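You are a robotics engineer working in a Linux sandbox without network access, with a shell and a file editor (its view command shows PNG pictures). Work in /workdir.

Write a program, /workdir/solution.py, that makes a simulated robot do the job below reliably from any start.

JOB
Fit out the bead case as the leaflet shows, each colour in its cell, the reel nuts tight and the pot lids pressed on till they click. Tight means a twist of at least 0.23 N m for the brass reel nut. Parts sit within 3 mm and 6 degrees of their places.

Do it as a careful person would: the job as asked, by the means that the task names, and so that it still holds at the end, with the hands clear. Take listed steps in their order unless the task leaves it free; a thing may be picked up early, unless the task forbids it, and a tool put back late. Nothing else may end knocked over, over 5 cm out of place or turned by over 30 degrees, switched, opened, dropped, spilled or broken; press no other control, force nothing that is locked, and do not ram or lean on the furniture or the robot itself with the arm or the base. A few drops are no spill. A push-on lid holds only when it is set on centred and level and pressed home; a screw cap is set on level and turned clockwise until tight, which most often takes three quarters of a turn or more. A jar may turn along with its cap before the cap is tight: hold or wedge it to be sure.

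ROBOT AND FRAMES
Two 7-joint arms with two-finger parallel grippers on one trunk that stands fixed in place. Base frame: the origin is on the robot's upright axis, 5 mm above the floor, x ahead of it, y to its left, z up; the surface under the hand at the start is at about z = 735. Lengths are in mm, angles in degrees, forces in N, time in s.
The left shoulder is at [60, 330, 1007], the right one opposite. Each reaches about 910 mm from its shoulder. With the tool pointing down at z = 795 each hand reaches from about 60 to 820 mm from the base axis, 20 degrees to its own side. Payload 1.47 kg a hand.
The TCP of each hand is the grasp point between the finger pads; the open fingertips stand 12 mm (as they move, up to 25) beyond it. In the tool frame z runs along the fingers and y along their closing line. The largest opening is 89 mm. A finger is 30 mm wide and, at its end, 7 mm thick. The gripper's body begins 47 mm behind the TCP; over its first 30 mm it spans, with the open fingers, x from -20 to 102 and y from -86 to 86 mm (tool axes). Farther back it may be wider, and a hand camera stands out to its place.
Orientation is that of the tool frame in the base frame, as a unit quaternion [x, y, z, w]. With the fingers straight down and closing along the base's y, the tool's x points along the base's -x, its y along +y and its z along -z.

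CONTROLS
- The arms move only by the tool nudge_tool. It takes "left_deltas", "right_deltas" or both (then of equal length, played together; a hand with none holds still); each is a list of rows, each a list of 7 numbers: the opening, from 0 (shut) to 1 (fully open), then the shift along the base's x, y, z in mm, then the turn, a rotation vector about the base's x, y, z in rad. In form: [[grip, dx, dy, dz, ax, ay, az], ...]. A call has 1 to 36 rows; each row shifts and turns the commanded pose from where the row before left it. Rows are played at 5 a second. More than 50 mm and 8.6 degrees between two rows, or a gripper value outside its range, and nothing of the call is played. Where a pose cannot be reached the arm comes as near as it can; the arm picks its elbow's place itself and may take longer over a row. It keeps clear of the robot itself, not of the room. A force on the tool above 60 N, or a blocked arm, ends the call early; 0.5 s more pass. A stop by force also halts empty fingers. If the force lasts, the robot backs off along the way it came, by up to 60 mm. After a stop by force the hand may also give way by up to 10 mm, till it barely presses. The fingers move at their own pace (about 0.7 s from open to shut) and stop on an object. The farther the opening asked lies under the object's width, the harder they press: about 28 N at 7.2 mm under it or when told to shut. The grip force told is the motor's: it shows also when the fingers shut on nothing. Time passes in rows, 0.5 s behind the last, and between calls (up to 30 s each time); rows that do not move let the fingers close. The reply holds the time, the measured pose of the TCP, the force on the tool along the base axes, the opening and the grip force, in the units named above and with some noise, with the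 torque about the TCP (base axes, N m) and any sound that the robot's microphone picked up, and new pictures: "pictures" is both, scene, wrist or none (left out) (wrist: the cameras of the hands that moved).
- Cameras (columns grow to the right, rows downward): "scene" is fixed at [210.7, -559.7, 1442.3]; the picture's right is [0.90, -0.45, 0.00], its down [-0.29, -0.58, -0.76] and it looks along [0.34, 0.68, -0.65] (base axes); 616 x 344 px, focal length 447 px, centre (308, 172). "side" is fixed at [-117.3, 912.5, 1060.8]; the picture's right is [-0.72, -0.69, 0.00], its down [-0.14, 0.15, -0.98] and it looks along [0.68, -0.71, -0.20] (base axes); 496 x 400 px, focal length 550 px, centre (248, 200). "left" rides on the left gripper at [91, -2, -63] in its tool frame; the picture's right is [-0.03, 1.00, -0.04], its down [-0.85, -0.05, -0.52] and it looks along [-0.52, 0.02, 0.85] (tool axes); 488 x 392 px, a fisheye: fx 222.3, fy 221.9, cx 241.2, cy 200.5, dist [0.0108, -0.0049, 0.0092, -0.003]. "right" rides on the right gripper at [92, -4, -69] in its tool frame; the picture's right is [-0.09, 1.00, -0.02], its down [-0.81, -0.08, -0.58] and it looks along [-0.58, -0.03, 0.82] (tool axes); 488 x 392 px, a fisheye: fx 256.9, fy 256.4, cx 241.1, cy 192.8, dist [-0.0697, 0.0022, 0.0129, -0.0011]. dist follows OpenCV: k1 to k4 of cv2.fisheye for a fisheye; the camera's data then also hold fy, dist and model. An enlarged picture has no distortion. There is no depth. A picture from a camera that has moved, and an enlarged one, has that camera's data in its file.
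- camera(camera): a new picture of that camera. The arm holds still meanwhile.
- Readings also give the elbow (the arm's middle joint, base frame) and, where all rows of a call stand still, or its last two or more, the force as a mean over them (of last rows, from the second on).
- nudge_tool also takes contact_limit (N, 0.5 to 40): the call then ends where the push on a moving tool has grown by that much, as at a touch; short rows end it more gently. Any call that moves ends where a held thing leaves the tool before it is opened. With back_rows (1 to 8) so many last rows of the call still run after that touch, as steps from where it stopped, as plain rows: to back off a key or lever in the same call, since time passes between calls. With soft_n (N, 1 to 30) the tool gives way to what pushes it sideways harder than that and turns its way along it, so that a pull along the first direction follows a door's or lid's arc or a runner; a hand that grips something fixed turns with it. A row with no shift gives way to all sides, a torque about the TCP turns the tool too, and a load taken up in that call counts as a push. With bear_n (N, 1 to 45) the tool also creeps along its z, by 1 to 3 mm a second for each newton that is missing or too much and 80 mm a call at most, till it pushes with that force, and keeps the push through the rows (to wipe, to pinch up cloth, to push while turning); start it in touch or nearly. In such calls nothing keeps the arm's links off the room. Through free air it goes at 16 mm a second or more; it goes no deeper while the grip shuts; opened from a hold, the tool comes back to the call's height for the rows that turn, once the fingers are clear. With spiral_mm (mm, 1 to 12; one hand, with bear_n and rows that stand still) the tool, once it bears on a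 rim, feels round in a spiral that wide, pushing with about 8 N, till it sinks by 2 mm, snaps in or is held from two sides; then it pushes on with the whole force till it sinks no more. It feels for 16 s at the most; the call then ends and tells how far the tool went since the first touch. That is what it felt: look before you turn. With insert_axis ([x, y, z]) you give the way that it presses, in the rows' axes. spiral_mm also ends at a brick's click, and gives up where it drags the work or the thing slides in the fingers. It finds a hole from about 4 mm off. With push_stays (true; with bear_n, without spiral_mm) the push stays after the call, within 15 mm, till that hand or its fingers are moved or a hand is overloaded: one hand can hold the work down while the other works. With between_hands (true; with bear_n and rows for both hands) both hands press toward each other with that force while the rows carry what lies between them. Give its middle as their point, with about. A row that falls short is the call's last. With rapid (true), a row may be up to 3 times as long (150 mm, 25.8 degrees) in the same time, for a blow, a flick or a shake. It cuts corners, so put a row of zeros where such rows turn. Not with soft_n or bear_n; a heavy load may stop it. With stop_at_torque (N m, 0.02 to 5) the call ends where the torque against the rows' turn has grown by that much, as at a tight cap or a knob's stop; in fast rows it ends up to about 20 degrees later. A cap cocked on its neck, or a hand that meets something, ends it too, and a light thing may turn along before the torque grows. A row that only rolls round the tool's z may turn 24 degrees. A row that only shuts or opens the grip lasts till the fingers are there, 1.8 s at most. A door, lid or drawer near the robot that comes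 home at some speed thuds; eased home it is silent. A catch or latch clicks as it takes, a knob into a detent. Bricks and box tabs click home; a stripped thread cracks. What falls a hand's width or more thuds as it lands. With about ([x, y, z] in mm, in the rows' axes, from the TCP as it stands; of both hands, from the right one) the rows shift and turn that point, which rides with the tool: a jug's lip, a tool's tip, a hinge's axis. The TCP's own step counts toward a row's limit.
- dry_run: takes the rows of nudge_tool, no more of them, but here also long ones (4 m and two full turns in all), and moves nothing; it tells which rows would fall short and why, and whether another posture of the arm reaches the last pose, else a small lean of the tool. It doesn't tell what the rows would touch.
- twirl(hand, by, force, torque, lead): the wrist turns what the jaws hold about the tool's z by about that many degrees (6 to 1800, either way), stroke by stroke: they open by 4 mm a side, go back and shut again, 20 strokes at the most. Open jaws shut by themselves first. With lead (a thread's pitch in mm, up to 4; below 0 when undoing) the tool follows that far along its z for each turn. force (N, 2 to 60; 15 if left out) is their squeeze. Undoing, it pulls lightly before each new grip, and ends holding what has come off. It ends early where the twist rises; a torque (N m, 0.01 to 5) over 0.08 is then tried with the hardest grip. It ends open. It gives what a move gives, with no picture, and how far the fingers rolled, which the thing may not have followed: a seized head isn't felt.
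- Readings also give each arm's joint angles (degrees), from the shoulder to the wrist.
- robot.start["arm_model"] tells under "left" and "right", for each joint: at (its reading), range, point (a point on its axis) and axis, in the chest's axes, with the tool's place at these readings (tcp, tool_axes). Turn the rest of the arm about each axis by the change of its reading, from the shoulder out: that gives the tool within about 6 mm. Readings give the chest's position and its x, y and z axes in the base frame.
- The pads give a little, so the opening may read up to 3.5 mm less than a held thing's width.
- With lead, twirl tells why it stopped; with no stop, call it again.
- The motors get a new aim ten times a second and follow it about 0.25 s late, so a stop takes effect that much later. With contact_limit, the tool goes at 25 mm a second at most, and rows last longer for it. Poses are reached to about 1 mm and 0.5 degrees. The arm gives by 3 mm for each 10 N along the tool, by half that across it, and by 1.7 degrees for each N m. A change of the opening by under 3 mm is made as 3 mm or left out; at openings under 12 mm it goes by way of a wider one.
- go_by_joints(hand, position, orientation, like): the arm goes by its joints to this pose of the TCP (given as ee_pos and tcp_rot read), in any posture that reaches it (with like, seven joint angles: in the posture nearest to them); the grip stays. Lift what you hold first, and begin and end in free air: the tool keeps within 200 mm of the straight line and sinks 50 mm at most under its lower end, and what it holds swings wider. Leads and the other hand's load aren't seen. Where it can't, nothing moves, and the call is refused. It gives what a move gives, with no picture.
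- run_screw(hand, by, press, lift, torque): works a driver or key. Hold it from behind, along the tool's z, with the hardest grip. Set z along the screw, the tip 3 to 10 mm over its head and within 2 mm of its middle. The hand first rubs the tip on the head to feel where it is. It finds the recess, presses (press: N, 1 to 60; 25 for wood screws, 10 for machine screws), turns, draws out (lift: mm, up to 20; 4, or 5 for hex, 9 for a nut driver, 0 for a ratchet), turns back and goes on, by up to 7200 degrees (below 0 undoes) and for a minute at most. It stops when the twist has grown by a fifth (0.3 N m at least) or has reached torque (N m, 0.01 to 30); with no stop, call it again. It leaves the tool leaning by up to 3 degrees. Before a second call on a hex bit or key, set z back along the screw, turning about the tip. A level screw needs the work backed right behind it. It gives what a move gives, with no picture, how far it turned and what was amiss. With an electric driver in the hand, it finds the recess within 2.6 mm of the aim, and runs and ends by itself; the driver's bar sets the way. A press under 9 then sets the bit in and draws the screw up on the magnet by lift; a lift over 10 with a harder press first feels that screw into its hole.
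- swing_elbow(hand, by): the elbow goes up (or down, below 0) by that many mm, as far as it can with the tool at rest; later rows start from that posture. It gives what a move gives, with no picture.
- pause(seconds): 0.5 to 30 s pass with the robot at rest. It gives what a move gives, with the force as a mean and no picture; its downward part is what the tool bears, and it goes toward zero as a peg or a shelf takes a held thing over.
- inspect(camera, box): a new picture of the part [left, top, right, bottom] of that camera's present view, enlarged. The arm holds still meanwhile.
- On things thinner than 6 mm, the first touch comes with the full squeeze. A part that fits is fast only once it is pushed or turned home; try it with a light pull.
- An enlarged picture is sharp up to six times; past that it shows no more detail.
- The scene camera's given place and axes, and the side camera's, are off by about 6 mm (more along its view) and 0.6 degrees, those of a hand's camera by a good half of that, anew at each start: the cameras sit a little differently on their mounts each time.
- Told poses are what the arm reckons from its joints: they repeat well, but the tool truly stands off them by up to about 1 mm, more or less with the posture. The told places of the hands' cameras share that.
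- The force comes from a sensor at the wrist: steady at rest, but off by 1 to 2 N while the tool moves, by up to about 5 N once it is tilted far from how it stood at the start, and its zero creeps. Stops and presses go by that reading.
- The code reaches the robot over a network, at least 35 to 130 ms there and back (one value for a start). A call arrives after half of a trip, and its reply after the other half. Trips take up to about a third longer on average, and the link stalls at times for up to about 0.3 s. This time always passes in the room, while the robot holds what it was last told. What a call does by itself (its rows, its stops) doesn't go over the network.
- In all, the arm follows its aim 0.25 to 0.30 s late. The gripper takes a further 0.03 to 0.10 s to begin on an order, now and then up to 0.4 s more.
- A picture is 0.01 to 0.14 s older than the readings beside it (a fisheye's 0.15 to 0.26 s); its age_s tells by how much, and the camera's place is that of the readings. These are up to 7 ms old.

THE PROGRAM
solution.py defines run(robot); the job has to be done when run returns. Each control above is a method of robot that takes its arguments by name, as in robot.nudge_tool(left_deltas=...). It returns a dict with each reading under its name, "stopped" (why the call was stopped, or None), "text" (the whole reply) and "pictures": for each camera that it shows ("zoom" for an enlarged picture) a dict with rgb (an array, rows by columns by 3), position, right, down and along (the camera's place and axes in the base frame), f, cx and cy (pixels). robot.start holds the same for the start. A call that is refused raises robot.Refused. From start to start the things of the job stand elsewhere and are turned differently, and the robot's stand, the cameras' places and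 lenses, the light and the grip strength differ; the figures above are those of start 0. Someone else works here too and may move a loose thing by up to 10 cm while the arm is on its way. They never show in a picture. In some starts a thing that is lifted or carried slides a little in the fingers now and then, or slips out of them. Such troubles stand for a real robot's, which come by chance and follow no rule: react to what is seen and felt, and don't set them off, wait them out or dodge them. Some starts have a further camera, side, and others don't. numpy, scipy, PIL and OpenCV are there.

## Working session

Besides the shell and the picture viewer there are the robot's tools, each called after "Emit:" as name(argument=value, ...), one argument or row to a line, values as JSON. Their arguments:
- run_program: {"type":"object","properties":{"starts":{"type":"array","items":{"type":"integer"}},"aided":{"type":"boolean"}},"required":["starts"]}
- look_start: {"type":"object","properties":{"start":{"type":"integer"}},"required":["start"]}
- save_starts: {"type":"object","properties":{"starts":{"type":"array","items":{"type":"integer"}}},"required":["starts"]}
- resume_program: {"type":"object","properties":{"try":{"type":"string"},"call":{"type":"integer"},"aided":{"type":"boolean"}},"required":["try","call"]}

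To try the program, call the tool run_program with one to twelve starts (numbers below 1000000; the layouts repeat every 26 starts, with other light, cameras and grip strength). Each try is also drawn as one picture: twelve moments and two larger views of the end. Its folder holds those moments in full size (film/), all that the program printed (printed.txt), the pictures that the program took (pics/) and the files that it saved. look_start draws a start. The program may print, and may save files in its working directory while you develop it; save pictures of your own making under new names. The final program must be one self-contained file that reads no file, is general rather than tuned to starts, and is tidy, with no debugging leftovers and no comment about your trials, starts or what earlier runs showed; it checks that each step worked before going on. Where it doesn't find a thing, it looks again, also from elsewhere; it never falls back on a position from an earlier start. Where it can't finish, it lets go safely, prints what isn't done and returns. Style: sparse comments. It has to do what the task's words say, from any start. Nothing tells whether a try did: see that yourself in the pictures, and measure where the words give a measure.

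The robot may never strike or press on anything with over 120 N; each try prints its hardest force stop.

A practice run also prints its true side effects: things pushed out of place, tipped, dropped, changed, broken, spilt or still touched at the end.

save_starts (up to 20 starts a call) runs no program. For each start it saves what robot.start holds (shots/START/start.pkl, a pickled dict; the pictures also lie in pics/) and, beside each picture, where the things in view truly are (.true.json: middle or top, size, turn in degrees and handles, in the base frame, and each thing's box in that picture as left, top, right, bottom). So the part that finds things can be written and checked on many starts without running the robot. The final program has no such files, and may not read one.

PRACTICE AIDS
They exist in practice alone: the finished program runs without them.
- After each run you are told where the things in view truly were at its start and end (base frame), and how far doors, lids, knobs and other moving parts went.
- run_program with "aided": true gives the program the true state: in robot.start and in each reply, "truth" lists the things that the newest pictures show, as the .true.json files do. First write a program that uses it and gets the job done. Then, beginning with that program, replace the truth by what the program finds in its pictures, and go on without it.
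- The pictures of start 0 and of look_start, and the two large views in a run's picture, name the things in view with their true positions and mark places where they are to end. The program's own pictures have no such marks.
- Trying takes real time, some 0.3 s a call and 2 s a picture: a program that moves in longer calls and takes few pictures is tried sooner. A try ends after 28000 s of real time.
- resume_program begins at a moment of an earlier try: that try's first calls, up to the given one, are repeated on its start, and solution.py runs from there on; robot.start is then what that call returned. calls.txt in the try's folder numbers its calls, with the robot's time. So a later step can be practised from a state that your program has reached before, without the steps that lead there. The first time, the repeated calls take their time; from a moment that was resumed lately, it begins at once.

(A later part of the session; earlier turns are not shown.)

```bash
cd /workdir; cat src/e_leaflet.py src/f_bench.py src/g_plan.py
```

```text
def triangulate(views):
    """Points in space from features that two views share."""
    sift, matcher, found, points = cv2.SIFT_create(500), cv2.BFMatcher(), [], [np.zeros((0, 3))]
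    for view in views:
        keys, looks = sift.detectAndCompute(cv2.cvtColor(view.rgb, cv2.COLOR_RGB2GRAY), None)
        if len(keys) > 1:
            found.append((view.pos, view.ray(np.array([k.pt for k in keys])), looks))
    for i, (eye, rays, looks) in enumerate(found):
        for other_eye, other_rays, other_looks in found[:i]:
            base = other_eye - eye
            if 100 < norm(base) < 320:
                pairs = np.array([(m.queryIdx, m.trainIdx) for m, second in matcher.knnMatch(looks, other_looks, 2)
                                  if m.distance < 0.8 * second.distance], int).reshape(-1, 2)
                a, b = rays[pairs[:, 0]], other_rays[pairs[:, 1]]
                normal = np.cross(a, b)
                depth = (np.cross(base, b) * normal).sum(1) / (normal ** 2).sum(1)
                meet = (abs(normal @ base) < 2 * norm(normal, axis=1)) & (depth > 100) & (depth < 800)
                points.append(eye + a[meet] * depth[meet, None])
    return np.vstack(points)


class Leaflet:
    """The leaning leaflet: its foot, its axes (back, left, up the page) and the colours of its plan from above."""
    LEAN, WIDTH, TALL, PLAN_AT, PLAN_SCALE = 30, 435, 340, -103, 0.56

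    def __init__(self, views, points, level_z):
        self.score, self.colours = 0.45, None
        points = points[(points[:, 2] > level_z + 25) & (points[:, 0] > 600)] - level_z * UP
        for _ in range(3):
            if len(points) < 12:
                break
            best, setback = (0,), points[:, 2] * np.tan(np.radians(self.LEAN))
            for yaw in np.arange(-50, 50, 0.5):
                depths = np.sort(points @ rz(yaw)[:, 0] - setback)
                counts = np.searchsorted(depths, depths + 6) - np.arange(len(depths))
                best = max(best, (counts.max(), yaw, depths[counts.argmax() + counts.max() // 2]))
            _, yaw, depth = best
            back, left, _ = (points @ rz(yaw)).T
            on_page = abs(back - setback - depth) < 7
            self.seek_plan(views, rz(yaw) @ [depth, np.median(left[on_page]), level_z], rz(yaw) @ spin([0, self.LEAN, 0]))
            points = points[~on_page]

    def seek_plan(self, views, foot, axes):
        page = level(np.array([50., 0, 0]), (60, 400), 1.25)[..., ::-1]
        image = blend(views, foot + page @ axes.T)
        image /= np.median(image[image.min(2) >= np.percentile(image.min(2), 60)], axis=0)
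        offsets = level(0 * UP, (48, 84), 1.25)[..., 1::-1] * [-1, 1]
        for size in np.arange(0.88, 1.13, 0.02):
            plan = offsets / (size * self.PLAN_SCALE)
            out, r = (abs(plan) - CASE_HALF).max(2), norm(plan[:, :, None] - CELLS, axis=3)
            score = (correlate(image.min(2), out > 0, out < 9, 0.05) +
                     correlate(image.max(2), r.min(2) < 21, r.min(2) < 26, 0.03)) / 2
            at = np.unravel_index(score.argmax(), score.shape)
            if score[at] > self.score:
                plan = (page - page[at])[..., 1:] * [-1, 1] / (size * self.PLAN_SCALE)
                paper = np.median(image[abs((abs(plan) - CASE_HALF).max(2) - 7) < 3], axis=0)
                self.colours = [np.median(image[abs(norm(plan - cell, axis=2) - middle) < half], axis=0) / paper
                                for cell, (middle, half) in zip(CELLS, ([(17, 2.5)] + [(0, 13)] * 3) * 2)]
                self.score, self.axes, self.size = score[at], axes, size
                self.foot = foot + axes[:, 1] * (page[at][1] - size * self.PLAN_AT)

    def points(self):
        page = corners([0], np.linspace(-0.52, 0.52, 32) * self.WIDTH, np.linspace(0, self.TALL, 24))
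        return self.foot + self.size * page @ self.axes.T

    def covers(self, points):
        back, left, _ = np.moveaxis(flat(points - self.foot) @ self.axes, -1, 0)
        return (back > -10) & (abs(left) < self.size * self.WIDTH / 2 + back)


COUNT = {'long divider': 1, 'short divider': 3, 'reel': 2, 'nut': 2, 'pot': 6, 'lid': 6}
ENOUGH = {'case': 0.3, 'long divider': 0.4, 'short divider': 0.4, 'reel': 0.36, 'nut': 0.28, 'pot': 0.15, 'lid': 0.36}
TABLE_MIDDLE, TABLE_HALF = np.array([580., 0, 0]), (380, 700)


class Bench:
    """What is known of the things on the table."""

    def __init__(self, views):
        rim, score, yaw = spot_case(views, TABLE_MIDDLE + 775 * UP, TABLE_HALF)
        if score < 0.5:
            raise Lost('the case is not to be seen')
        self.case, self.scale = Part('case', rim - RIM * UP, yaw), 1.02
        self.leaflet, self.loose, self.fitted = None, [], []
        self.clutter = self.strange = np.zeros((0, 3))

    @property
    def level(self):
        return self.case.pos[2]

    def in_case(self, point):
        return self.case.pos + self.scale * np.asarray(point) @ self.case.axes.T

    def over_case(self, points, margin=0):
        return (abs((points - self.case.pos) @ self.case.axes)[..., :2] < self.scale * CASE_HALF + margin).all(-1)

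    def top(self, part):
        return part.pos + self.scale * HEIGHT[part.kind] * part.axes[:, 2]

    def outline(self, part):
        if part.kind in RADIUS:
            points = RADIUS[part.kind] * circle(32)
        elif part.kind in HALF_LENGTH:
            points = corners(np.linspace(-1, 1, 31) * HALF_LENGTH[part.kind], [-THICKNESS / 2, THICKNESS / 2], [0])
        else:
            square = circle(120) / abs(circle(120)).max(1)[:, None]
            points = np.vstack([square * [*CASE_HALF, 0], square * [*CASE_HALF - WALL, 0],
                                np.c_[CELLS[::4], [POST_TIP - RIM] * 2]])
        return self.top(part) + self.scale * points @ part.axes.T

    def refine(self, part, views, leeway, reaches=(3, 1.5, 1)):
        """Moves part to where the views show it, given its leeway along and about its own axes; False if not seen."""
        top, axes = self.top(part), part.axes

        def place(x):
            turned = self.scale * axes @ spin(x[3:])
            return top + axes @ x[:3] - HEIGHT[part.kind] * turned[:, 2], turned
        x, part.share = fit(views, part.edges, place, np.maximum(leeway, 1e-3), reaches)
        if part.share >= ENOUGH[part.kind]:
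            part.pos, part.axes = place(x)[0], axes @ spin(x[3:])
        return part.share >= ENOUGH[part.kind]

    def calibrate(self, all_views, hands, levels=None):
        """Fits the case, its scale and the cameras' seats; levels are the table's heights as the hands felt them."""
        views = [view for view in all_views if seen(view, self.outline(self.case)).mean() > 0.3]
        pos, axes, scale = self.case.pos, self.case.axes, self.scale
        if levels:
            pos[2] = np.mean(levels)

        def place(x):
            for view in all_views:
                k = hands.index(view.hand)
                view.correct(view.hand.mount + x[5:].reshape(-1, 6)[k])
                view.pos[2] += pos[2] - levels[k] if levels else 0
            return pos + x[:3], rz(x[3]) @ axes * (scale + x[4])
        x, share = fit(views, case_edges, place, [10, 10, 1e-3 if levels else 10, 3, 0.05] + [3, 3, 4, 0.5, 0.5, 0.5] * 2,
                       (4, 3, 2, 1, 1) if levels else (20, 16, 12, 10, 8, 6, 5, 4, 3, 2, 1))
        if share < 0.45:
            raise Lost('the pictures of the case do not agree')
        self.case.pos, self.case.axes, self.scale = place(x)[0], rz(x[3]) @ axes, scale + x[4]
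        around = self.in_case(np.vstack([radius * circle(40) for radius in (150, 170, 190)]))
        for hand, change in zip(hands, x[5:].reshape(-1, 6)):
            table = np.vstack([v.sample(v.project(around))[seen(v, around)] for v in views if v.hand is hand])
            table = table[table.min(1) > 0.6 * np.percentile(table.min(1), 80)]
            hand.mount, hand.tint = hand.mount + change, np.median(table / table.mean(1)[:, None], axis=0)
        if self.post_score(views, -1) > self.post_score(views, 1):
            self.case.axes = rz(180) @ self.case.axes

    def post_score(self, views, end):
        threads, score = self.in_case(corners([end * CELLS[0, 0]], CELLS[::4, 1], range(42, 54, 2))), 0
        for view in views:
            aside = np.cross(UP, threads - view.pos)
            middle, left, right = (view.sample(view.project(threads + k * aside / norm(aside, axis=1)[:, None]))[:, 2]
                                   for k in (0, -6, 6))
            score += (np.maximum(middle - np.maximum(left, right), 0) * seen(view, threads)).sum()
        return score

    def find_case(self, views):
        if self.refine(self.case, views, [2, 2, 0.5, 0, 0, 1], (5, 3, 1.5, 1)):
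            return
        rim, _, yaw = spot_case(views, self.top(self.case), 280)
        old_yaw = bearing(self.case.axes[:, 0])
        case = Part('case', rim - self.scale * RIM * UP, old_yaw + wrap(yaw - old_yaw, 180))
        if not self.refine(case, views, [10, 10, 0.5, 0, 0, 3], (16, 12, 8, 5, 3, 1.5, 1)):
            raise Lost('the case is not where it was')
        self.case = case

    def sightings(self, kind, views, middle, half, count):
        """Round parts of this kind that the views show on the table, the surest first."""
        found = []
        for foot, score, colour in spot_round(kind, views, middle, half, self.scale, count + 6):
            part = Part(kind, foot, 0, colour)
            clear = [view for view in views if seen(view, self.outline(part)).all()]
            if score < 0.5 or not clear or self.leaflet.covers(foot) or self.over_case(foot):
                continue
            if self.refine(part, clear, [3, 3, 0.3, 0, 0, 0], (3, 2, 1.5)):
                if kind == 'nut':
                    ground = np.median(blend(views, level(foot, 30, 2)).reshape(-1, 3), axis=0)
                    score *= ramp(np.ptp(ground) / ground.mean(), 0.08, 0.03)
                found.append((score, part))
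        return [part for score, part in sorted(found, key=lambda f: -f[0])[:count] if score > 0.5]

    def take_stock(self, views):
        middle = TABLE_MIDDLE + self.level * UP
        wanted = {kind: count - sum(part.kind == kind for part in self.fitted) for kind, count in COUNT.items()}
        self.loose = [part for kind in RADIUS if wanted[kind]
                      for part in self.sightings(kind, views, middle, TABLE_HALF, wanted[kind])]
        kinds = [kind for kind in HALF_LENGTH for _ in range(wanted[kind])]
        if kinds:
            spots = spot_dividers(kinds, views, middle + 3 * UP, TABLE_HALF, self.scale, range(0, 180, 2),
                                  lambda points: self.leaflet.covers(points) | self.over_case(points))
            for kind, (foot, score, yaw) in zip(kinds, spots):
                part = Part(kind, foot, yaw)
                clear = [view for view in views if seen(view, self.outline(part)).mean() > 0.5]
                if score > 0.5 and self.refine(part, clear, [3, 2, 3, 0, 0, 1], (3, 2, 1.5, 1)):
                    self.loose.append(part)
        self.clutter = spot_clutter(views, middle, TABLE_HALF)

    def note_strange(self, points):
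        """Keeps those points as obstacles that stand high and belong to nothing known."""
        points = points[(points[:, 2] > self.level + 25) & ~self.leaflet.covers(points) & ~self.over_case(points, 15)]
        known = cKDTree(np.vstack([self.outline(part) for part in [self.case, *self.loose]])[:, :2])
        points = points[known.query(points[:, :2])[0] > 30]
        self.strange = points[cKDTree(points).query(points, 4)[0][:, -1] < 15]

    def remove(self, part):
        self.loose.remove(part)
        if part.kind in RADIUS:
            self.clutter = self.clutter[norm(flat(self.clutter - part.pos), axis=1) >
                                        RADIUS[part.kind] + 8 + 0.4 * HEIGHT[part.kind]]

    def settle(self, part):
        part.seat = (part.pos - self.case.pos) @ self.case.axes / self.scale, self.case.axes.T @ part.axes
        self.fitted.append(part)

    def contents(self):
        for part in self.fitted:
            part.pos, part.axes = self.in_case(part.seat[0]), self.case.axes @ part.seat[1]
        return self.fitted

    def fitted_at(self, kind, pos):
        return min((part for part in self.contents() if part.kind == kind), key=lambda part: norm(part.pos - pos))

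    def obstacles(self, but=None):
        parts = [part for part in [self.case, *self.loose, *self.contents()] if part is not but]
        return np.vstack([self.leaflet.points() - 15 * self.leaflet.axes[:, 0], *map(self.outline, parts)])

    def free_places(self, part):
        """Where part could stand on the table, the roomiest first: (part there, its distance from all else)."""
        ground = level(np.array([520., 0, self.level]), (240, 500), 10)
        taken = cKDTree(flat(np.vstack([self.clutter, self.obstacles(part)])))
        room = taken.query(flat(ground))[0] * ~self.over_case(ground) * ~self.leaflet.covers(ground)
        places = [moved(part, ground[at], yaw) for at, gap in peaks(room, 150, 3) if gap > 30
                  for yaw in range(0, 180, 180 if part.kind in RADIUS else 20)]
        places = [(there, taken.query(flat(self.outline(there)))[0].min()) for there in places]
        return sorted((place for place in places if place[1] > 14), key=lambda place: -place[1])


WIDTH = {'long divider': THICKNESS, 'short divider': THICKNESS, 'reel': 43., 'nut': 22., 'pot': 44., 'lid': 45.6}
GRIP_DEPTH = {'long divider': (14, 19), 'short divider': (14, 19), 'reel': (11, 14), 'nut': (8.5, 9.5),
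              'pot': (18, 21), 'lid': (8.8, 8.8)}
OFF_CENTRE = {'long divider': 26, 'short divider': 28}
LEANS = (0, 10, 20, 30, 38)
MOST_LEAN = {'reel': 20, 'nut': 0, 'pot': 20, 'lid': 10}
PICK_GAP, RELEASE_GAP = 13, 6


class Step:
    """One part's place in the case."""

    def __init__(self, name, kind, seat, yaw=0, hue=None):
        self.name, self.kind, self.seat, self.yaw, self.hue = name, kind, np.array(seat, float), yaw, hue


def list_steps(leaflet):
    hues, pot_cells = hsv(leaflet.colours)[0], (1, 2, 3, 5, 6, 7)
    cells = [f'{row} cell {column}' for row in ('back', 'front') for column in (4, 3, 2, 1)]
    return ([Step('long divider', 'long divider', [0, 0, FLOOR])] +
            [Step(f'short divider {k + 2}', 'short divider', [k * PITCH, 0, FLOOR], 90) for k in (-1, 0, 1)] +
            [Step(f'reel in {cells[i]}', 'reel', [*CELLS[i], FLOOR], hue=hues[i]) for i in (0, 4)] +
            [Step(f'nut in {cells[i]}', 'nut', [*CELLS[i], FLOOR + HEIGHT['reel']]) for i in (0, 4)] +
            [Step(f'pot in {cells[i]}', 'pot', [*CELLS[i], FLOOR], hue=hues[i]) for i in pot_cells] +
            [Step(f'lid in {cells[i]}', 'lid', [*CELLS[i], FLOOR + HEIGHT['pot'] - LID_SINK]) for i in pot_cells])


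def moved(part, pos, yaw=0):
    return Part(part.kind, pos, yaw, part.colour)


class Planner:
    """Chooses parts, hands and the ways to hold them."""

    def __init__(self, bench, hands):
        self.bench, self.hands = bench, hands

    def part_for(self, steps):
        """The loose part that suits the first of the steps still to do."""
        steps = [step for step in steps if step.kind == steps[0].kind]
        parts = [part for part in self.bench.loose if part.kind == steps[0].kind]
        cost = np.array([[norm(part.pos - self.bench.in_case(step.seat)) / 100 if step.hue is None else
                          min(abs(wrap(hsv(part.colour)[0] - step.hue)), 40) for part in parts] for step in steps])
        for i, j in zip(*linear_sum_assignment(cost ** 2)):
            if i == 0 and cost[i, j] < 35:
                return parts[j]
        raise Lost(f'no {steps[0].kind} for this place is to be seen')

    def goal(self, part, step):
        return moved(part, self.bench.in_case(step.seat), bearing(self.bench.case.axes[:, 0]) + step.yaw)

    def depth(self, kind, lean):
        """How far the fingers' lowest corner reaches under the part's top."""
        wanted, most = self.bench.scale * np.array(GRIP_DEPTH[kind])
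        return min(wanted + 15 * np.sin(np.radians(lean)), most)

    def grasp(self, part, heading, lean):
        if part.kind in HALF_LENGTH:
            heading += wrap(bearing(part.axes[:, 0]) - heading, 180)
        axes, tip = tool(heading, lean), fingertip(self.bench.scale * WIDTH[part.kind])
        pos = self.bench.top(part) - OFF_CENTRE.get(part.kind, 0) * rz(heading)[:, 0] - axes @ [-0.27 * lean, 0, tip]
        pos[2] = self.bench.top(part)[2] - self.depth(part.kind, lean) - axes[2] @ [-15, 0, tip]
        return pos, axes

    def best_heading(self, hand, part, lean, gap, but):
        """The cost and heading of the best way for hand to hold part where it stands."""
        bench, best = self.bench, (np.inf, 0)
        hard, soft = (points[norm(flat(points - part.pos), axis=1) < reach] for points, reach in (
            (bench.obstacles(but), 260), (np.vstack([bench.strange, bench.clutter + 12 * UP]), 130)))
        soft = soft[cKDTree(flat(bench.outline(part))).query(flat(soft))[0] > 12]
        soft = soft[norm(flat(soft - part.pos), axis=1) > 20]
        opening = max(bench.scale * WIDTH[part.kind] + gap, 13)
        for heading in bearing(part.axes[:, 0]) + np.arange(0, 360, 15 if part.kind in RADIUS else 180):
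            pos, axes = self.grasp(part, heading, lean)
            twist = abs(hand.twist(pos, heading))
            if twist < 145 - lean and hand.slack(pos + 45 * UP, axes) > 0:
                room, doubtful = (clearance(pos, axes, opening, points) for points in (hard, soft))
                if room > 1:
                    cramp = 0.3 * max(10 - room, 0) ** 2 + 0.2 * max(10 - doubtful, 0) ** 2 - min(room, 25) / 10
                    best = min(best, (cramp + twist / 40 + lean / 4, heading))
        return best

    def ways_in(self, part, step):
        """The cost and heading for each hand and lean that could put part in its place."""
        goal, ways = self.goal(part, step), {}
        for hand in self.hands:
            for lean in LEANS:
                if lean <= MOST_LEAN.get(part.kind, 90):
                    there = moved(goal, goal.pos + self.drop(part.kind, lean) * UP, bearing(goal.axes[:, 0]))
                    ways[hand, lean] = self.best_heading(hand, there, lean, RELEASE_GAP, part)
        return ways

    def drop(self, kind, lean):
        """A reel is let go on its post while the fingers are still over the dividers."""
        return (kind == 'reel') * (self.bench.scale * (RIM - FLOOR - HEIGHT['reel']) + self.depth(kind, lean) + 3)

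    def resting_places(self, hand, part, lean, taker):
        """Free places where hand could set part down within the taker's reach: (cost, part there, heading)."""
        places = []
        for there, room in self.bench.free_places(part):
            grip = self.bench.top(there) + 60 * UP
            outward = tool(bearing(grip - hand.shoulder), lean)
            if len(places) < 5 and taker.slack(grip, tool(0)) > 5 and hand.slack(grip, outward) > 0:
                cost, heading = self.best_heading(hand, there, lean, PICK_GAP, part)
                if cost < np.inf:
                    places.append((cost + max(45 - room, 0) / 2, there, heading))
        return sorted(places, key=lambda place: place[0])

    def plan(self, part, step, shunned):
        """The hand, lean and heading to pick part with, and the hand to leave it for if it can't be put in at once."""
        ways_in, options = self.ways_in(part, step), [(np.inf,)]
        picks = {(hand, lean): self.best_heading(hand, part, lean, PICK_GAP, part) for hand in self.hands for lean in LEANS}
        picks = {way: (cost + 2 * way[0].parked + 15 * shunned.count(way), heading) for way, (cost, heading) in picks.items()}
        options += [(cost + ways_in[way][0], *way, heading, None) for way, (cost, heading) in picks.items() if way in ways_in]
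        for (hand, lean), (cost, heading) in picks.items():
            for taker in self.hands:
                total = cost + ways_in[taker, 0][0] + 25
                if total < min(option[0] for option in options):
                    options += [(total + place[0], hand, lean, heading, taker)
                                for place in self.resting_places(hand, part, lean, taker)[:1]]
        best = min(options, key=lambda option: option[0])
        if best[0] == np.inf:
            raise Lost(f'no hand can get at the {part.kind}')
        return best[1:]
```

```bash
cd /workdir; cat src/h_job.py; cat dev/wrap.py dev/m1.py dev/build.sh tmp/tr.sh dev/show.py dev/stat.py
```

```text
ENTRY = {'long divider': RIM, 'short divider': RIM, 'reel': POST_TIP, 'nut': POST_TIP + 8,
         'pot': FLOOR + HEIGHT['pot'] - 20, 'lid': FLOOR + HEIGHT['pot']}
HOVER, TRAVEL = 110, 175


class Job:
    def __init__(self, robot):
        self.robot, self.hands = robot, [Hand(robot, 'left'), Hand(robot, 'right')]
        self.bench = self.planner = self.steps = None

    def travel(self, hand, pos, axes):
        """Takes hand over everything to a pose, or as near over it as it reaches."""
        for other in self.hands:
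            if other is not hand:
                self.park(other)
        floor = self.bench.level + TRAVEL if self.bench else 0
        via = [hand.within_reach(np.array([*p[:2], floor]), a) for p, a in (hand.aim, (pos, axes)) if p[2] < floor - 5]
        hand.go(*hand.within_reach(pos, axes), via=via)

    def park(self, hand):
        if not hand.parked:
            if hand.pos[2] < 1000:
                pos, axes = hand.aim
                high = hand.within_reach(np.array([*pos[:2], 1000]), axes)
                hand.go(*hand.rest_pose(), via=[high])
            hand.park()

    def look_over_table(self):
        views = []
        for hand in self.hands:
            for x, y, lean in ((340, 480, 16), (340, 290, 16), (340, 100, 16), (560, 100, 28), (560, 290, 28), (560, 480, 28)):
                self.travel(hand, np.array([x, y * hand.side, 1100.]), tool(0, lean))
                for aside in (-20, 20):
                    rays = np.c_[np.tan(np.radians([[8, aside], [-42, aside], [-17, aside - 25], [-17, aside + 25]])), [1] * 4]
                    views.append(hand.look(hand.pos + (hand.lens_pos + 300 * rays) @ hand.axes.T))
        return views

    def look_at(self, hand, part, margin):
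        rim = self.bench.outline(part)
        return hand.look(np.vstack([points + margin * out for out in circle(8)
                                    for points in (rim, rim + part.pos - self.bench.top(part))]))

    def circle_case(self, hand):
        views, case = [], self.bench.case
        for height, twists in ((290, (-120, 0, 120)), (180, (120, 0, -120))):
            for twist in twists:
                self.travel(hand, case.pos + height * UP, tool(bearing(case.pos - hand.shoulder) + twist))
                views.append(self.look_at(hand, case, 25))
        return views

    def feel_level(self, hand):
        """The table's height by a touch of the shut fingers on a bare spot near the case."""
        bench = self.bench
        probe = Part('nut', bench.case.pos)
        places = self.planner.resting_places(hand, probe, 0, hand)
        if not places:
            raise Lost('there is no bare spot on the table')
        _, there, heading = min(places, key=lambda place: place[0] + norm(place[1].pos - probe.pos) / 10)
        hand.jaw = 0
        self.travel(hand, there.pos + (fingertip(0) + 14) * UP, tool(heading))
        if hand.feel(hand.pos - 25 * UP, 0.8, 2):
            raise Lost('the table is not where the pictures show it')
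        height = hand.pos[2] - fingertip(0)
        hand.shift(40 * UP, 15)
        return height

    def get_bearings(self):
        for hand in self.hands:
            self.park(hand)
        overview = self.look_over_table()
        self.bench = bench = Bench(overview)
        self.planner = Planner(bench, self.hands)
        views = overview + [view for hand in self.hands[::-1] for view in self.circle_case(hand)]
        bench.calibrate(views, self.hands)
        points = triangulate(overview)
        bench.leaflet = Leaflet(overview, points, bench.level)
        if bench.leaflet.colours is None:
            raise Lost('the plan on the leaflet is not to be seen')
        bench.clutter = spot_clutter(overview, TABLE_MIDDLE + bench.level * UP, TABLE_HALF)
        bench.calibrate(views, self.hands, [self.feel_level(hand) for hand in self.hands])
        bench.take_stock(overview)
        bench.note_strange(points)
        self.steps = list_steps(bench.leaflet)

    def pick(self, hand, part, lean, heading):
        bench, width = self.bench, self.bench.scale * WIDTH[part.kind]
        hand.jaw = width + PICK_GAP + 10
        pos, axes = self.planner.grasp(part, heading, lean)
        self.travel(hand, pos + HOVER * UP, axes)
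        views = [self.look_at(hand, part, 20)]
        turn = 2 * (part.kind in HALF_LENGTH)
        if not bench.refine(part, views, [2, 2, 0.1, 0, 0, turn], (4, 2.5, 1.5, 1)):
            raise Lost(f'the {part.kind} is not where it was')
        hand.jaw = width + PICK_GAP
        pos, axes = self.planner.grasp(part, heading, lean)
        above = (self.planner.depth(part.kind, lean) + 6) * UP
        hand.go(pos + above, axes, via=[(pos + above + 30 * UP, axes)])
        views.append(self.look_at(hand, part, 12))
        if not bench.refine(copy(part), views[1:], [1, 1, 1, 0, 0, turn]) or not bench.refine(part, views, [2, 2, 0.6, 0, 0, turn]):
            raise Lost(f'the {part.kind} is not where it was')
        pos, axes = self.planner.grasp(part, heading, lean)
        hand.go(pos + above - 3 * UP, axes)
        if not hand.feel(pos, 3):
            raise Lost(f'the fingers met something at the {part.kind}')
        hand.jaws(max(width - 9, 0))
        if abs(hand.opening - width) > 3:
            raise Lost(f'the fingers missed the {part.kind}')
        bench.remove(part)
        hand.load, hand.hold = part, ((part.pos - hand.pos) @ hand.axes * [1, 0, 1], hand.axes.T @ rz(attitude(hand.axes)[0]))
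        hand.shift(45 * UP, 9)
        self.check_load(hand)

    def check_load(self, hand):
        part = hand.load
        if hand.opening < self.bench.scale * WIDTH[part.kind] - 2.8:
            hand.load = None
            raise Lost(f'the {part.kind} has slipped out of the fingers')

    def see_load(self, hand, view):
        """Measures how the load sits in the fingers."""
        self.check_load(hand)
        part, (pos, axes, _) = hand.load, view.tool
        part.pos, part.axes = pos + axes @ hand.hold[0], axes @ hand.hold[1]
        if not self.bench.refine(part, [view], [2, 1, 0.1, 0, 0, 1 * (part.kind in HALF_LENGTH)]):
            raise Trouble(f'the {part.kind} has shifted in the fingers')
        hand.hold = (part.pos - pos) @ axes, axes.T @ part.axes

    def holding_at(self, hand, there, heading):
        """The tool's pose that holds its load where there stands."""
        if there.kind in HALF_LENGTH:
            heading += wrap(bearing(there.axes[:, 0]) - heading, 180)
        axes = rz(heading) @ hand.hold[1].T
        return there.pos - axes @ hand.hold[0], axes

    def let_go(self, hand):
        part, hand.load = hand.load, None
        part.pos, part.axes = hand.pos + hand.axes @ hand.hold[0], hand.axes @ hand.hold[1]
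        hand.jaws(max(self.bench.scale * WIDTH[part.kind] + RELEASE_GAP, 13))
        hand.shift(35 * UP, 9)
        self.bench.loose.append(part)
        return part

    def set_down(self, hand, taker):
        lean = round(attitude(hand.axes)[1])
        for _, there, heading in self.planner.resting_places(hand, hand.load, lean, taker):
            pos, axes = self.holding_at(hand, there, heading)
            self.travel(hand, pos + HOVER * UP, axes)
            view = self.look_with_load(hand, there, 25)
            self.see_load(hand, view)
            pos, axes = self.holding_at(hand, there, heading)
            hand.go(pos + 60 * UP, axes)
            if hand.feel(pos + 3 * UP, 5):
                hand.feel(pos - 0.5 * UP, 0.7, 2)
                part = self.let_go(hand)
                part.pos[2] = self.bench.level
                return
            hand.shift(30 * UP, 10)
        raise Trouble(f'there is no free place for the {hand.load.kind}')

    def look_with_load(self, hand, there, margin):
        load = moved(hand.load, hand.pos + hand.axes @ hand.hold[0], attitude(hand.axes)[0])
        rim = self.bench.outline(load)
        rim = rim[(rim - hand.pos) @ hand.axes[:, 0] > -30]
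        around = self.bench.outline(there)[::3]
        return hand.look(np.vstack([rim + 6 * out for out in circle(8)] + [around + margin * out for out in circle(8)]))

    def line_up(self, hand, step):
        """Brings the load just over its place; gives the tool's pose for having it home."""
        bench, part = self.bench, hand.load
        lean = min(LEANS, key=lambda a: abs(a - attitude(hand.axes)[1]))
        for _ in range(3):
            cost, heading = self.planner.ways_in(part, step).get((hand, lean), (np.inf, 0))
            if cost == np.inf:
                raise Trouble(f'the {hand.name} hand can no longer reach the place')
            goal = self.planner.goal(part, step)
            if part.kind == 'nut':
                heading = bearing(goal.pos - hand.shoulder) + 130
            pos, axes = self.holding_at(hand, goal, heading)
            above = (bench.scale * (ENTRY[part.kind] - step.seat[2]) + 8) * UP
            self.travel(hand, pos + above + 80 * UP, axes)
            views = [self.look_with_load(hand, goal, 110 if part.kind in RADIUS else 75)]
            self.see_load(hand, views[0])
            bench.find_case(views)
            if norm(self.planner.goal(part, step).pos - goal.pos) < 12:
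                break
        pos, axes = self.holding_at(hand, self.aim_for(part, step, views), heading)
        hand.go(pos + above, axes, via=[(pos + above + 25 * UP, axes)])
        views.append(self.look_with_load(hand, goal, 60))
        self.see_load(hand, views[1])
        if not bench.refine(copy(bench.case), views[1:], [1, 1, 1, 0, 0, 0.3]):
            raise Trouble('the case has moved')
        bench.find_case(views)
        pos, axes = self.holding_at(hand, self.aim_for(part, step, views), heading)
        hand.go(pos + above - 4 * UP, axes)
        return pos, axes

    def aim_for(self, part, step, views):
        goal = self.planner.goal(part, step)
        if part.kind == 'lid':
            pot = self.bench.fitted_at('pot', goal.pos)
            goal.pos[:2] = pot.pos[:2]
        return goal

    def put_in(self, hand, step):
        kind = step.kind
        home, axes = self.line_up(hand, step)
        if kind == 'nut':
            self.start_nut(hand, home)
            self.screw(hand, home)
        else:
            home = home + (self.planner.drop(kind, attitude(axes)[1]) + 0.4) * UP
            hand.feel(home, 2, 3)
            if hand.pos[2] - home[2] > {'reel': 25, 'lid': 4}.get(kind, 3):
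                hand.shift(35 * UP, 8)
                raise Trouble(f'the {kind} does not go in')
        part = self.let_go(hand)
        if kind == 'lid':
            self.inspect_seat(hand, part, step)
            if not self.press_on(hand, self.bench.top(part), 50, 'snap'):
                raise Trouble('the lid has not clicked')
        self.inspect_seat(hand, part, step)
        self.bench.loose.remove(part)
        self.bench.settle(part)

    def press_on(self, hand, point, force, sound=None):
        heading, lean = attitude(hand.axes)
        axes = tool(heading, 0 if hand.slack(point + 30 * UP, tool(0)) > 0 else lean)
        pos = point - axes @ [-13 * (axes[2, 0] > 0.05), 0, fingertip(0)]
        hand.jaw = 0
        hand.go(pos + 5 * UP, axes, via=[(pos + 20 * UP, axes)])
        hand.feel(pos - 4 * UP, 1, 2)
        heard = hand.press(force, sound)
        hand.shift(30 * UP, 10)
        return heard

    def inspect_seat(self, hand, part, step):
        bench = self.bench
        goal, heading = self.planner.goal(part, step), attitude(hand.axes)[0]
        if part.kind in HALF_LENGTH:
            heading += 90 if hand.twist(hand.pos, heading) < 0 else -90
        hand.jaw = 70
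        hand.go(*hand.within_reach(bench.top(goal) + 70 * UP, tool(heading)))
        views = [self.look_at(hand, goal, 50)]
        bench.find_case(views)
        goal = self.planner.goal(part, step)
        part.pos, part.axes = goal.pos, goal.axes
        leeway = {'reel': [0.5, 0.5, 3, 0, 0, 0], 'nut': [0.3, 0.3, 3, 0, 0, 0], 'pot': [2, 2, 0, 0, 0, 0],
                  'lid': [2, 2, 0.3, 0, 0, 0]}.get(part.kind, [0.3, 0.3, 3, 0, 2, 0])
        if not bench.refine(part, views, leeway) or norm(bench.outline(part) - bench.outline(goal), axis=1).max() > 2.6:
            raise Trouble(f'the {part.kind} does not sit in its place')

    def start_nut(self, hand, home):
        """Slips the nut over the post's tip till it bears on the thread."""
        on_tip = home + self.bench.scale * (POST_TIP - FLOOR - HEIGHT['reel']) * UP
        for offset in [0 * UP, *circle(6), *1.9 * circle(10)]:
            hand.go(on_tip + offset + 2 * UP, hand.aim[1])
            hand.feel(on_tip + offset - (NUT_SINK + 7) * UP, 1, 2)
            if on_tip[2] - hand.pos[2] > 3.5:
                return
            hand.shift(3 * UP, 3)
        hand.shift(30 * UP, 10)
        raise Trouble('the nut does not go on its post')

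    def screw(self, hand, home):
        start, turned, width = hand.pos, 0, hand.opening
        outward = bearing(start - hand.shoulder)
        hand.shift(-3 * hand.give(), 3)
        while turned < 11 * 360:
            twist = hand.twist(hand.pos, attitude(hand.axes)[0])
            slow = turned > 5.4 * 360
            free = hand.roll(-140 - twist, 8 if slow else 23, -THREAD_PITCH * (140 + twist) / 360, stop_at_torque=0.14)
            turned += twist - hand.twist(hand.pos, attitude(hand.axes)[0])
            if not free:
                return self.tighten(hand)
            hand.shift(max(hand.force[2], 0) * hand.give(), 4)
            hand.jaws(width + 11)
            hand.aim = hand.pos, hand.axes
            hand.roll(276, 23)
            pos = np.array([*start[:2], max(start[2] - THREAD_PITCH * turned / 360, home[2]) + 1])
            hand.go(pos, tool(outward + 138))
            hand.jaws(width - 9)
            hand.shift(-(10 if turned > 5.4 * 360 else 3) * hand.give(), 3)
        raise Trouble('the nut does not come tight')

    def tighten(self, hand):
        for _ in range(3):
            hand.roll(-6, 3)
            if hand.torque[2] > 0.3:
                break
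        hand.shift(max(hand.force[2], 0) * hand.give(), 4)

    def do_step(self, shunned):
        step = self.steps[0]
        for _ in range(3):
            part = self.planner.part_for(self.steps)
            hand, lean, heading, taker = self.planner.plan(part, step, shunned)
            self.pick(hand, part, lean, heading)
            if taker is None:
                return self.put_in(hand, step)
            self.set_down(hand, taker)
        raise Trouble('the part does not get within reach')

    def recover(self, trouble):
        for hand in self.hands:
            if hand.load:
                self.set_down(hand, hand)
            elif not hand.parked:
                hand.jaws(max(hand.jaw, hand.opening + RELEASE_GAP))
                hand.shift(40 * UP, 10)
        if isinstance(trouble, Lost):
            views = self.look_over_table()
            self.bench.find_case(views)
            self.bench.take_stock(views)


# ---- dev wrapper ----
import pickle, time, traceback, sys, io, base64, zlib
np.set_printoptions(precision=2, suppress=True, linewidth=250)
LOG=[]; FITS=[]; OUT=open('trace.txt','w'); SPY=[None]; CHECK={}
def say(*a): print(*a,file=OUT); OUT.flush()
def callers(n=3):
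    f=sys._getframe(2); names=[]
    while f:
        if isinstance(f.f_locals.get('self'),(Job,Bench,Hand)) and f.f_code.co_name[0]!='<' and f.f_code.co_name not in('play','look','look_at','look_with_load','shift','wrapped'): names.append(f.f_code.co_name)
        f=f.f_back
    return '<'.join(names[:n])
class Spy:
    def __init__(s,robot): s.r=robot; s.start=robot.start; s.Refused=robot.Refused; s.last=robot.start; s.n=0; s.truth=robot.start.get('truth'); SPY[0]=s
    def __getattr__(s,name):
        if name.startswith('__'): raise AttributeError(name)
        def call(**k):
            s.n+=1
            r=getattr(s.r,name)(**k)
            if 'left_ee_pos' in r:
                s.last=r; c=k.get('hand') or ('left' if 'left_deltas' in k else 'right')
                ax=Rotation.from_quat(r[c+'_tcp_rot']).as_matrix()
                known=('ee_pos','tcp_rot','ft_force','wrist_torque','opening','grip_force','joint angles','elbow','time_s','mean force')
                extra=[l[:150] for l in r['text'].split('\n') if not any(l.split(':')[0].endswith(x) or l.startswith('chest') for x in known) and 'allow a turn' not in l]
                say(f"  #{s.n} t{r['time_s']:.0f} {c[0].upper()} {callers()}",np.array(r[c+'_ee_pos']),np.round(attitude(ax),1),'F',np.array(r[c+'_ft_force']),'T',r[c+'_wrist_torque'][2],'o',r[c+'_opening'],'q',np.array(r[c+'_joint angles']).astype(int)[[0,2,4,6]],*extra)
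            if r.get('truth'): s.truth=r['truth']
            if name=='inspect':
                p=dict(r['pictures']['zoom']); p.pop('rgb'); c=k['camera']
                e=dict(tag=callers(1),n=s.n,t=s.last.get('time_s'),hand=c,pic=p,box=k['box'],truth=r.get('truth'))
                if c in('left','right'): e.update(p=s.last[c+'_ee_pos'],quat=s.last[c+'_tcp_rot'],o=s.last[c+'_opening'],q=s.last[c+'_joint angles'])
                LOG.append(e)
            return r
        return call
_look=Hand.look
def look(self,points):
    v=_look(self,points); v.n=SPY[0].n; return v
Hand.look=look
_refine=Bench.refine
def wrapped(self,part,views,leeway,*a):
    p0,a0=part.pos.copy(),part.axes.copy(); ok=_refine(self,part,views,leeway,*a); who=callers(2)
    if not who.startswith(('sightings','take_stock')):
        mid=(part.pos+self.top(part))/2
        T=[t for t in SPY[0].truth or [] if t['name'].endswith(part.kind) and norm(mid[:2]-t['centre'][:2])<12]
        say(f'  fit {who} {part.kind}',[v.n for v in views][-3:],f'share {part.share:.2f}','d',(part.pos-p0)@a0,turn_between(a0,part.axes)@a0,'at',part.pos,*(['ERR',np.r_[mid[:2]-T[0]['centre'][:2],part.pos[2]-T[0]['foot_top_z'][0]]] if T else []))
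    FITS.append(dict(who=who,kind=part.kind,views=[v.n for v in views],p0=p0,a0=a0,pos=part.pos.copy(),axes=part.axes.copy(),colour=part.colour,share=part.share,leeway=leeway,case=(self.case.pos.copy(),self.case.axes.copy())))
    return ok
Bench.refine=wrapped
class Pk(pickle.Pickler):
    def persistent_id(s,o):
        if isinstance(o,Spy): return 'robot'
        if isinstance(o,type) and globals().get(o.__name__) is o and o.__module__==__name__: return o.__name__
        if isinstance(o,np.ndarray) and o.dtype==np.uint8 and o.ndim==3: return o.shape
class Up(pickle.Unpickler):
    def persistent_load(s,i): return SPY[0] if i=='robot' else np.zeros(i,np.uint8) if isinstance(i,tuple) else globals()[i]
def checkpoint(job):
    b=io.BytesIO(); Pk(b).dump(job); CHECK[SPY[0].n]=zlib.compress(b.getvalue())
def run(robot):
    spy=Spy(robot); job=None
    try:
        if 'STATE' in globals():
            job=Up(io.BytesIO(zlib.decompress(base64.b64decode(STATE)))).load(); spy.n=STATE_N
        else: job=Job(spy)
        main(job)
    except Exception: say(traceback.format_exc()); print(traceback.format_exc()[-400:])
    finally:
        pickle.dump(dict(start=robot.start,log=LOG,fits=FITS,check=CHECK,mounts={h.name:h.mount for h in job.hands},tints={h.name:h.tint for h in job.hands},scale=job.bench and job.bench.scale),open('log.pkl','wb'))
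def main(job):
    if job.steps is None:
        job.get_bearings(); b=job.bench
        say('case',b.case.pos,bearing(b.case.axes[:,0]),b.scale,[h.mount for h in job.hands])
        say([(p.kind,p.pos.round()) for p in b.loose])
    fails=0
    while job.steps and fails<4:
        checkpoint(job); say('STEP',job.steps[0].name,SPY[0].n)
        try: job.do_step([]); job.steps.pop(0)
        except Trouble as e:
            say('TROUBLE',e); print(SPY[0].n,job.steps[0].name,e); fails+=1
            if 'does not sit' in str(e) or 'clicked' in str(e):
                part=job.bench.loose.pop(); job.bench.settle(part); job.steps.pop(0); fails-=.6
            else: job.recover(e)
    for h in job.hands: job.park(h)
    print('left',len(job.steps),'t',SPY[0].last['time_s'])
#!/bin/bash
# build.sh main [run call]
cd /workdir; cat src/*.py dev/wrap.py dev/$1.py > solution.py
if [ -n "$2" ]; then python - "$2" "$3" <<'P'
import sys,pickle,base64
D=pickle.load(open('/workdir/runs/'+sys.argv[1]+'/log.pkl','rb')); n=int(sys.argv[2])
open('/workdir/solution.py','a').write(f"\nSTATE_N={n}\nSTATE={base64.b64encode(D['check'][n])!r}\n")
P
fi
python -m pyflakes solution.py 2>/dev/null | grep -v "STATE\|imported but\|redefinition"; python -c "import ast;ast.parse(open('/workdir/solution.py').read())"
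#!/bin/bash
awk -v a=$2 -v b=$3 '/^  #/{n=substr($1,2)+0} n>=a&&n<=b' /workdir/runs/$1/trace.txt | grep -E "^(  #|  fit|[A-Z]{4}|<run|[a-z]|[A-Za-z]*Error)" | sed -E 's/ +/ /g; s/\[ /[/g; s/ \]/]/g; s/\.( |\])/\1/g; s/stopped in row ([0-9]+) .{0,14}: the force on the tool changed.*/TOUCH\1/; s/<do_step//; s/<put_in//; s/-0( |\])/0\1/g; s/ q \[[^]]*\]//; s/; the commanded pose.*//' | cut -c1-${4:-200}
exec(open('/workdir/dev/off.py').read())
# show.py scale cols run:n[,n..] ...   draws the last fit of each kind that used the view
ims=[]
for a in sys.argv[3:]:
    run,ns=a.split(':'); D,V=load(run); V={v.n:v for v in V}
    for n in ns.split(','):
        raw=n.endswith('r'); n=int(n.rstrip('r')); v=V[n]; im=v.rgb.copy(); F={f['kind']:f for f in D['fits'] if f['views'][-1:]==[n]}; t=''
        for f in F.values():
            t+=f" {f['kind'][:4]} {f['share']:.2f}"
            if raw: continue
            P=Part(f['kind'],f['pos'],0,f['colour']); ax=f['axes']*D['scale']; E=P.edges(np.linalg.solve(ax,v.pos-P.pos)); X=P.pos+E[:,:3]@ax.T
            dots(im,v.project(X)[seen(v,X)],(255,0,255) if f['kind']=='case' else (0,255,255),1)
        ims.append(label(im,f'{run[-2:]} #{n} {v.tag}{t}'))
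tile(ims,int(sys.argv[2]),scale=float(sys.argv[1]))
import sys,re,glob,numpy as np
np.set_printoptions(precision=2,suppress=True,linewidth=200)
S={}
for pat in sys.argv[1:]:
  for f in glob.glob(f'/workdir/runs/{pat}*/trace.txt'):
    for l in open(f):
        m=re.match(r'  fit (\w+)\S* (.*?) \[([\d, ]+)\] share (\S+) d \[(.*?)\] \[(.*?)\] at \[.*?\](?: ERR \[(.*?)\])?',l)
        if m:
            k=(m[2],m[1],m[3].count(',')+1); S.setdefault(k,[]).append([float(m[4]),*map(float,m[5].split()),*(map(float,m[7].split()) if m[7] else [np.nan]*3)])
for k in sorted(S):
    a=np.array(S[k]); print(f'{k[0][:5]:5} {k[1][:9]:9} {k[2]} n{len(a):<3} sh {a[:,0].min():.2f}/{np.median(a[:,0]):.2f}','d',a[:,1:4].mean(0),a[:,1:4].std(0),*(['E',np.nanmean(a[:,6]).round(2),np.nanstd(a[:,4:],0)] if np.isfinite(a[:,4]).any() else []))
```

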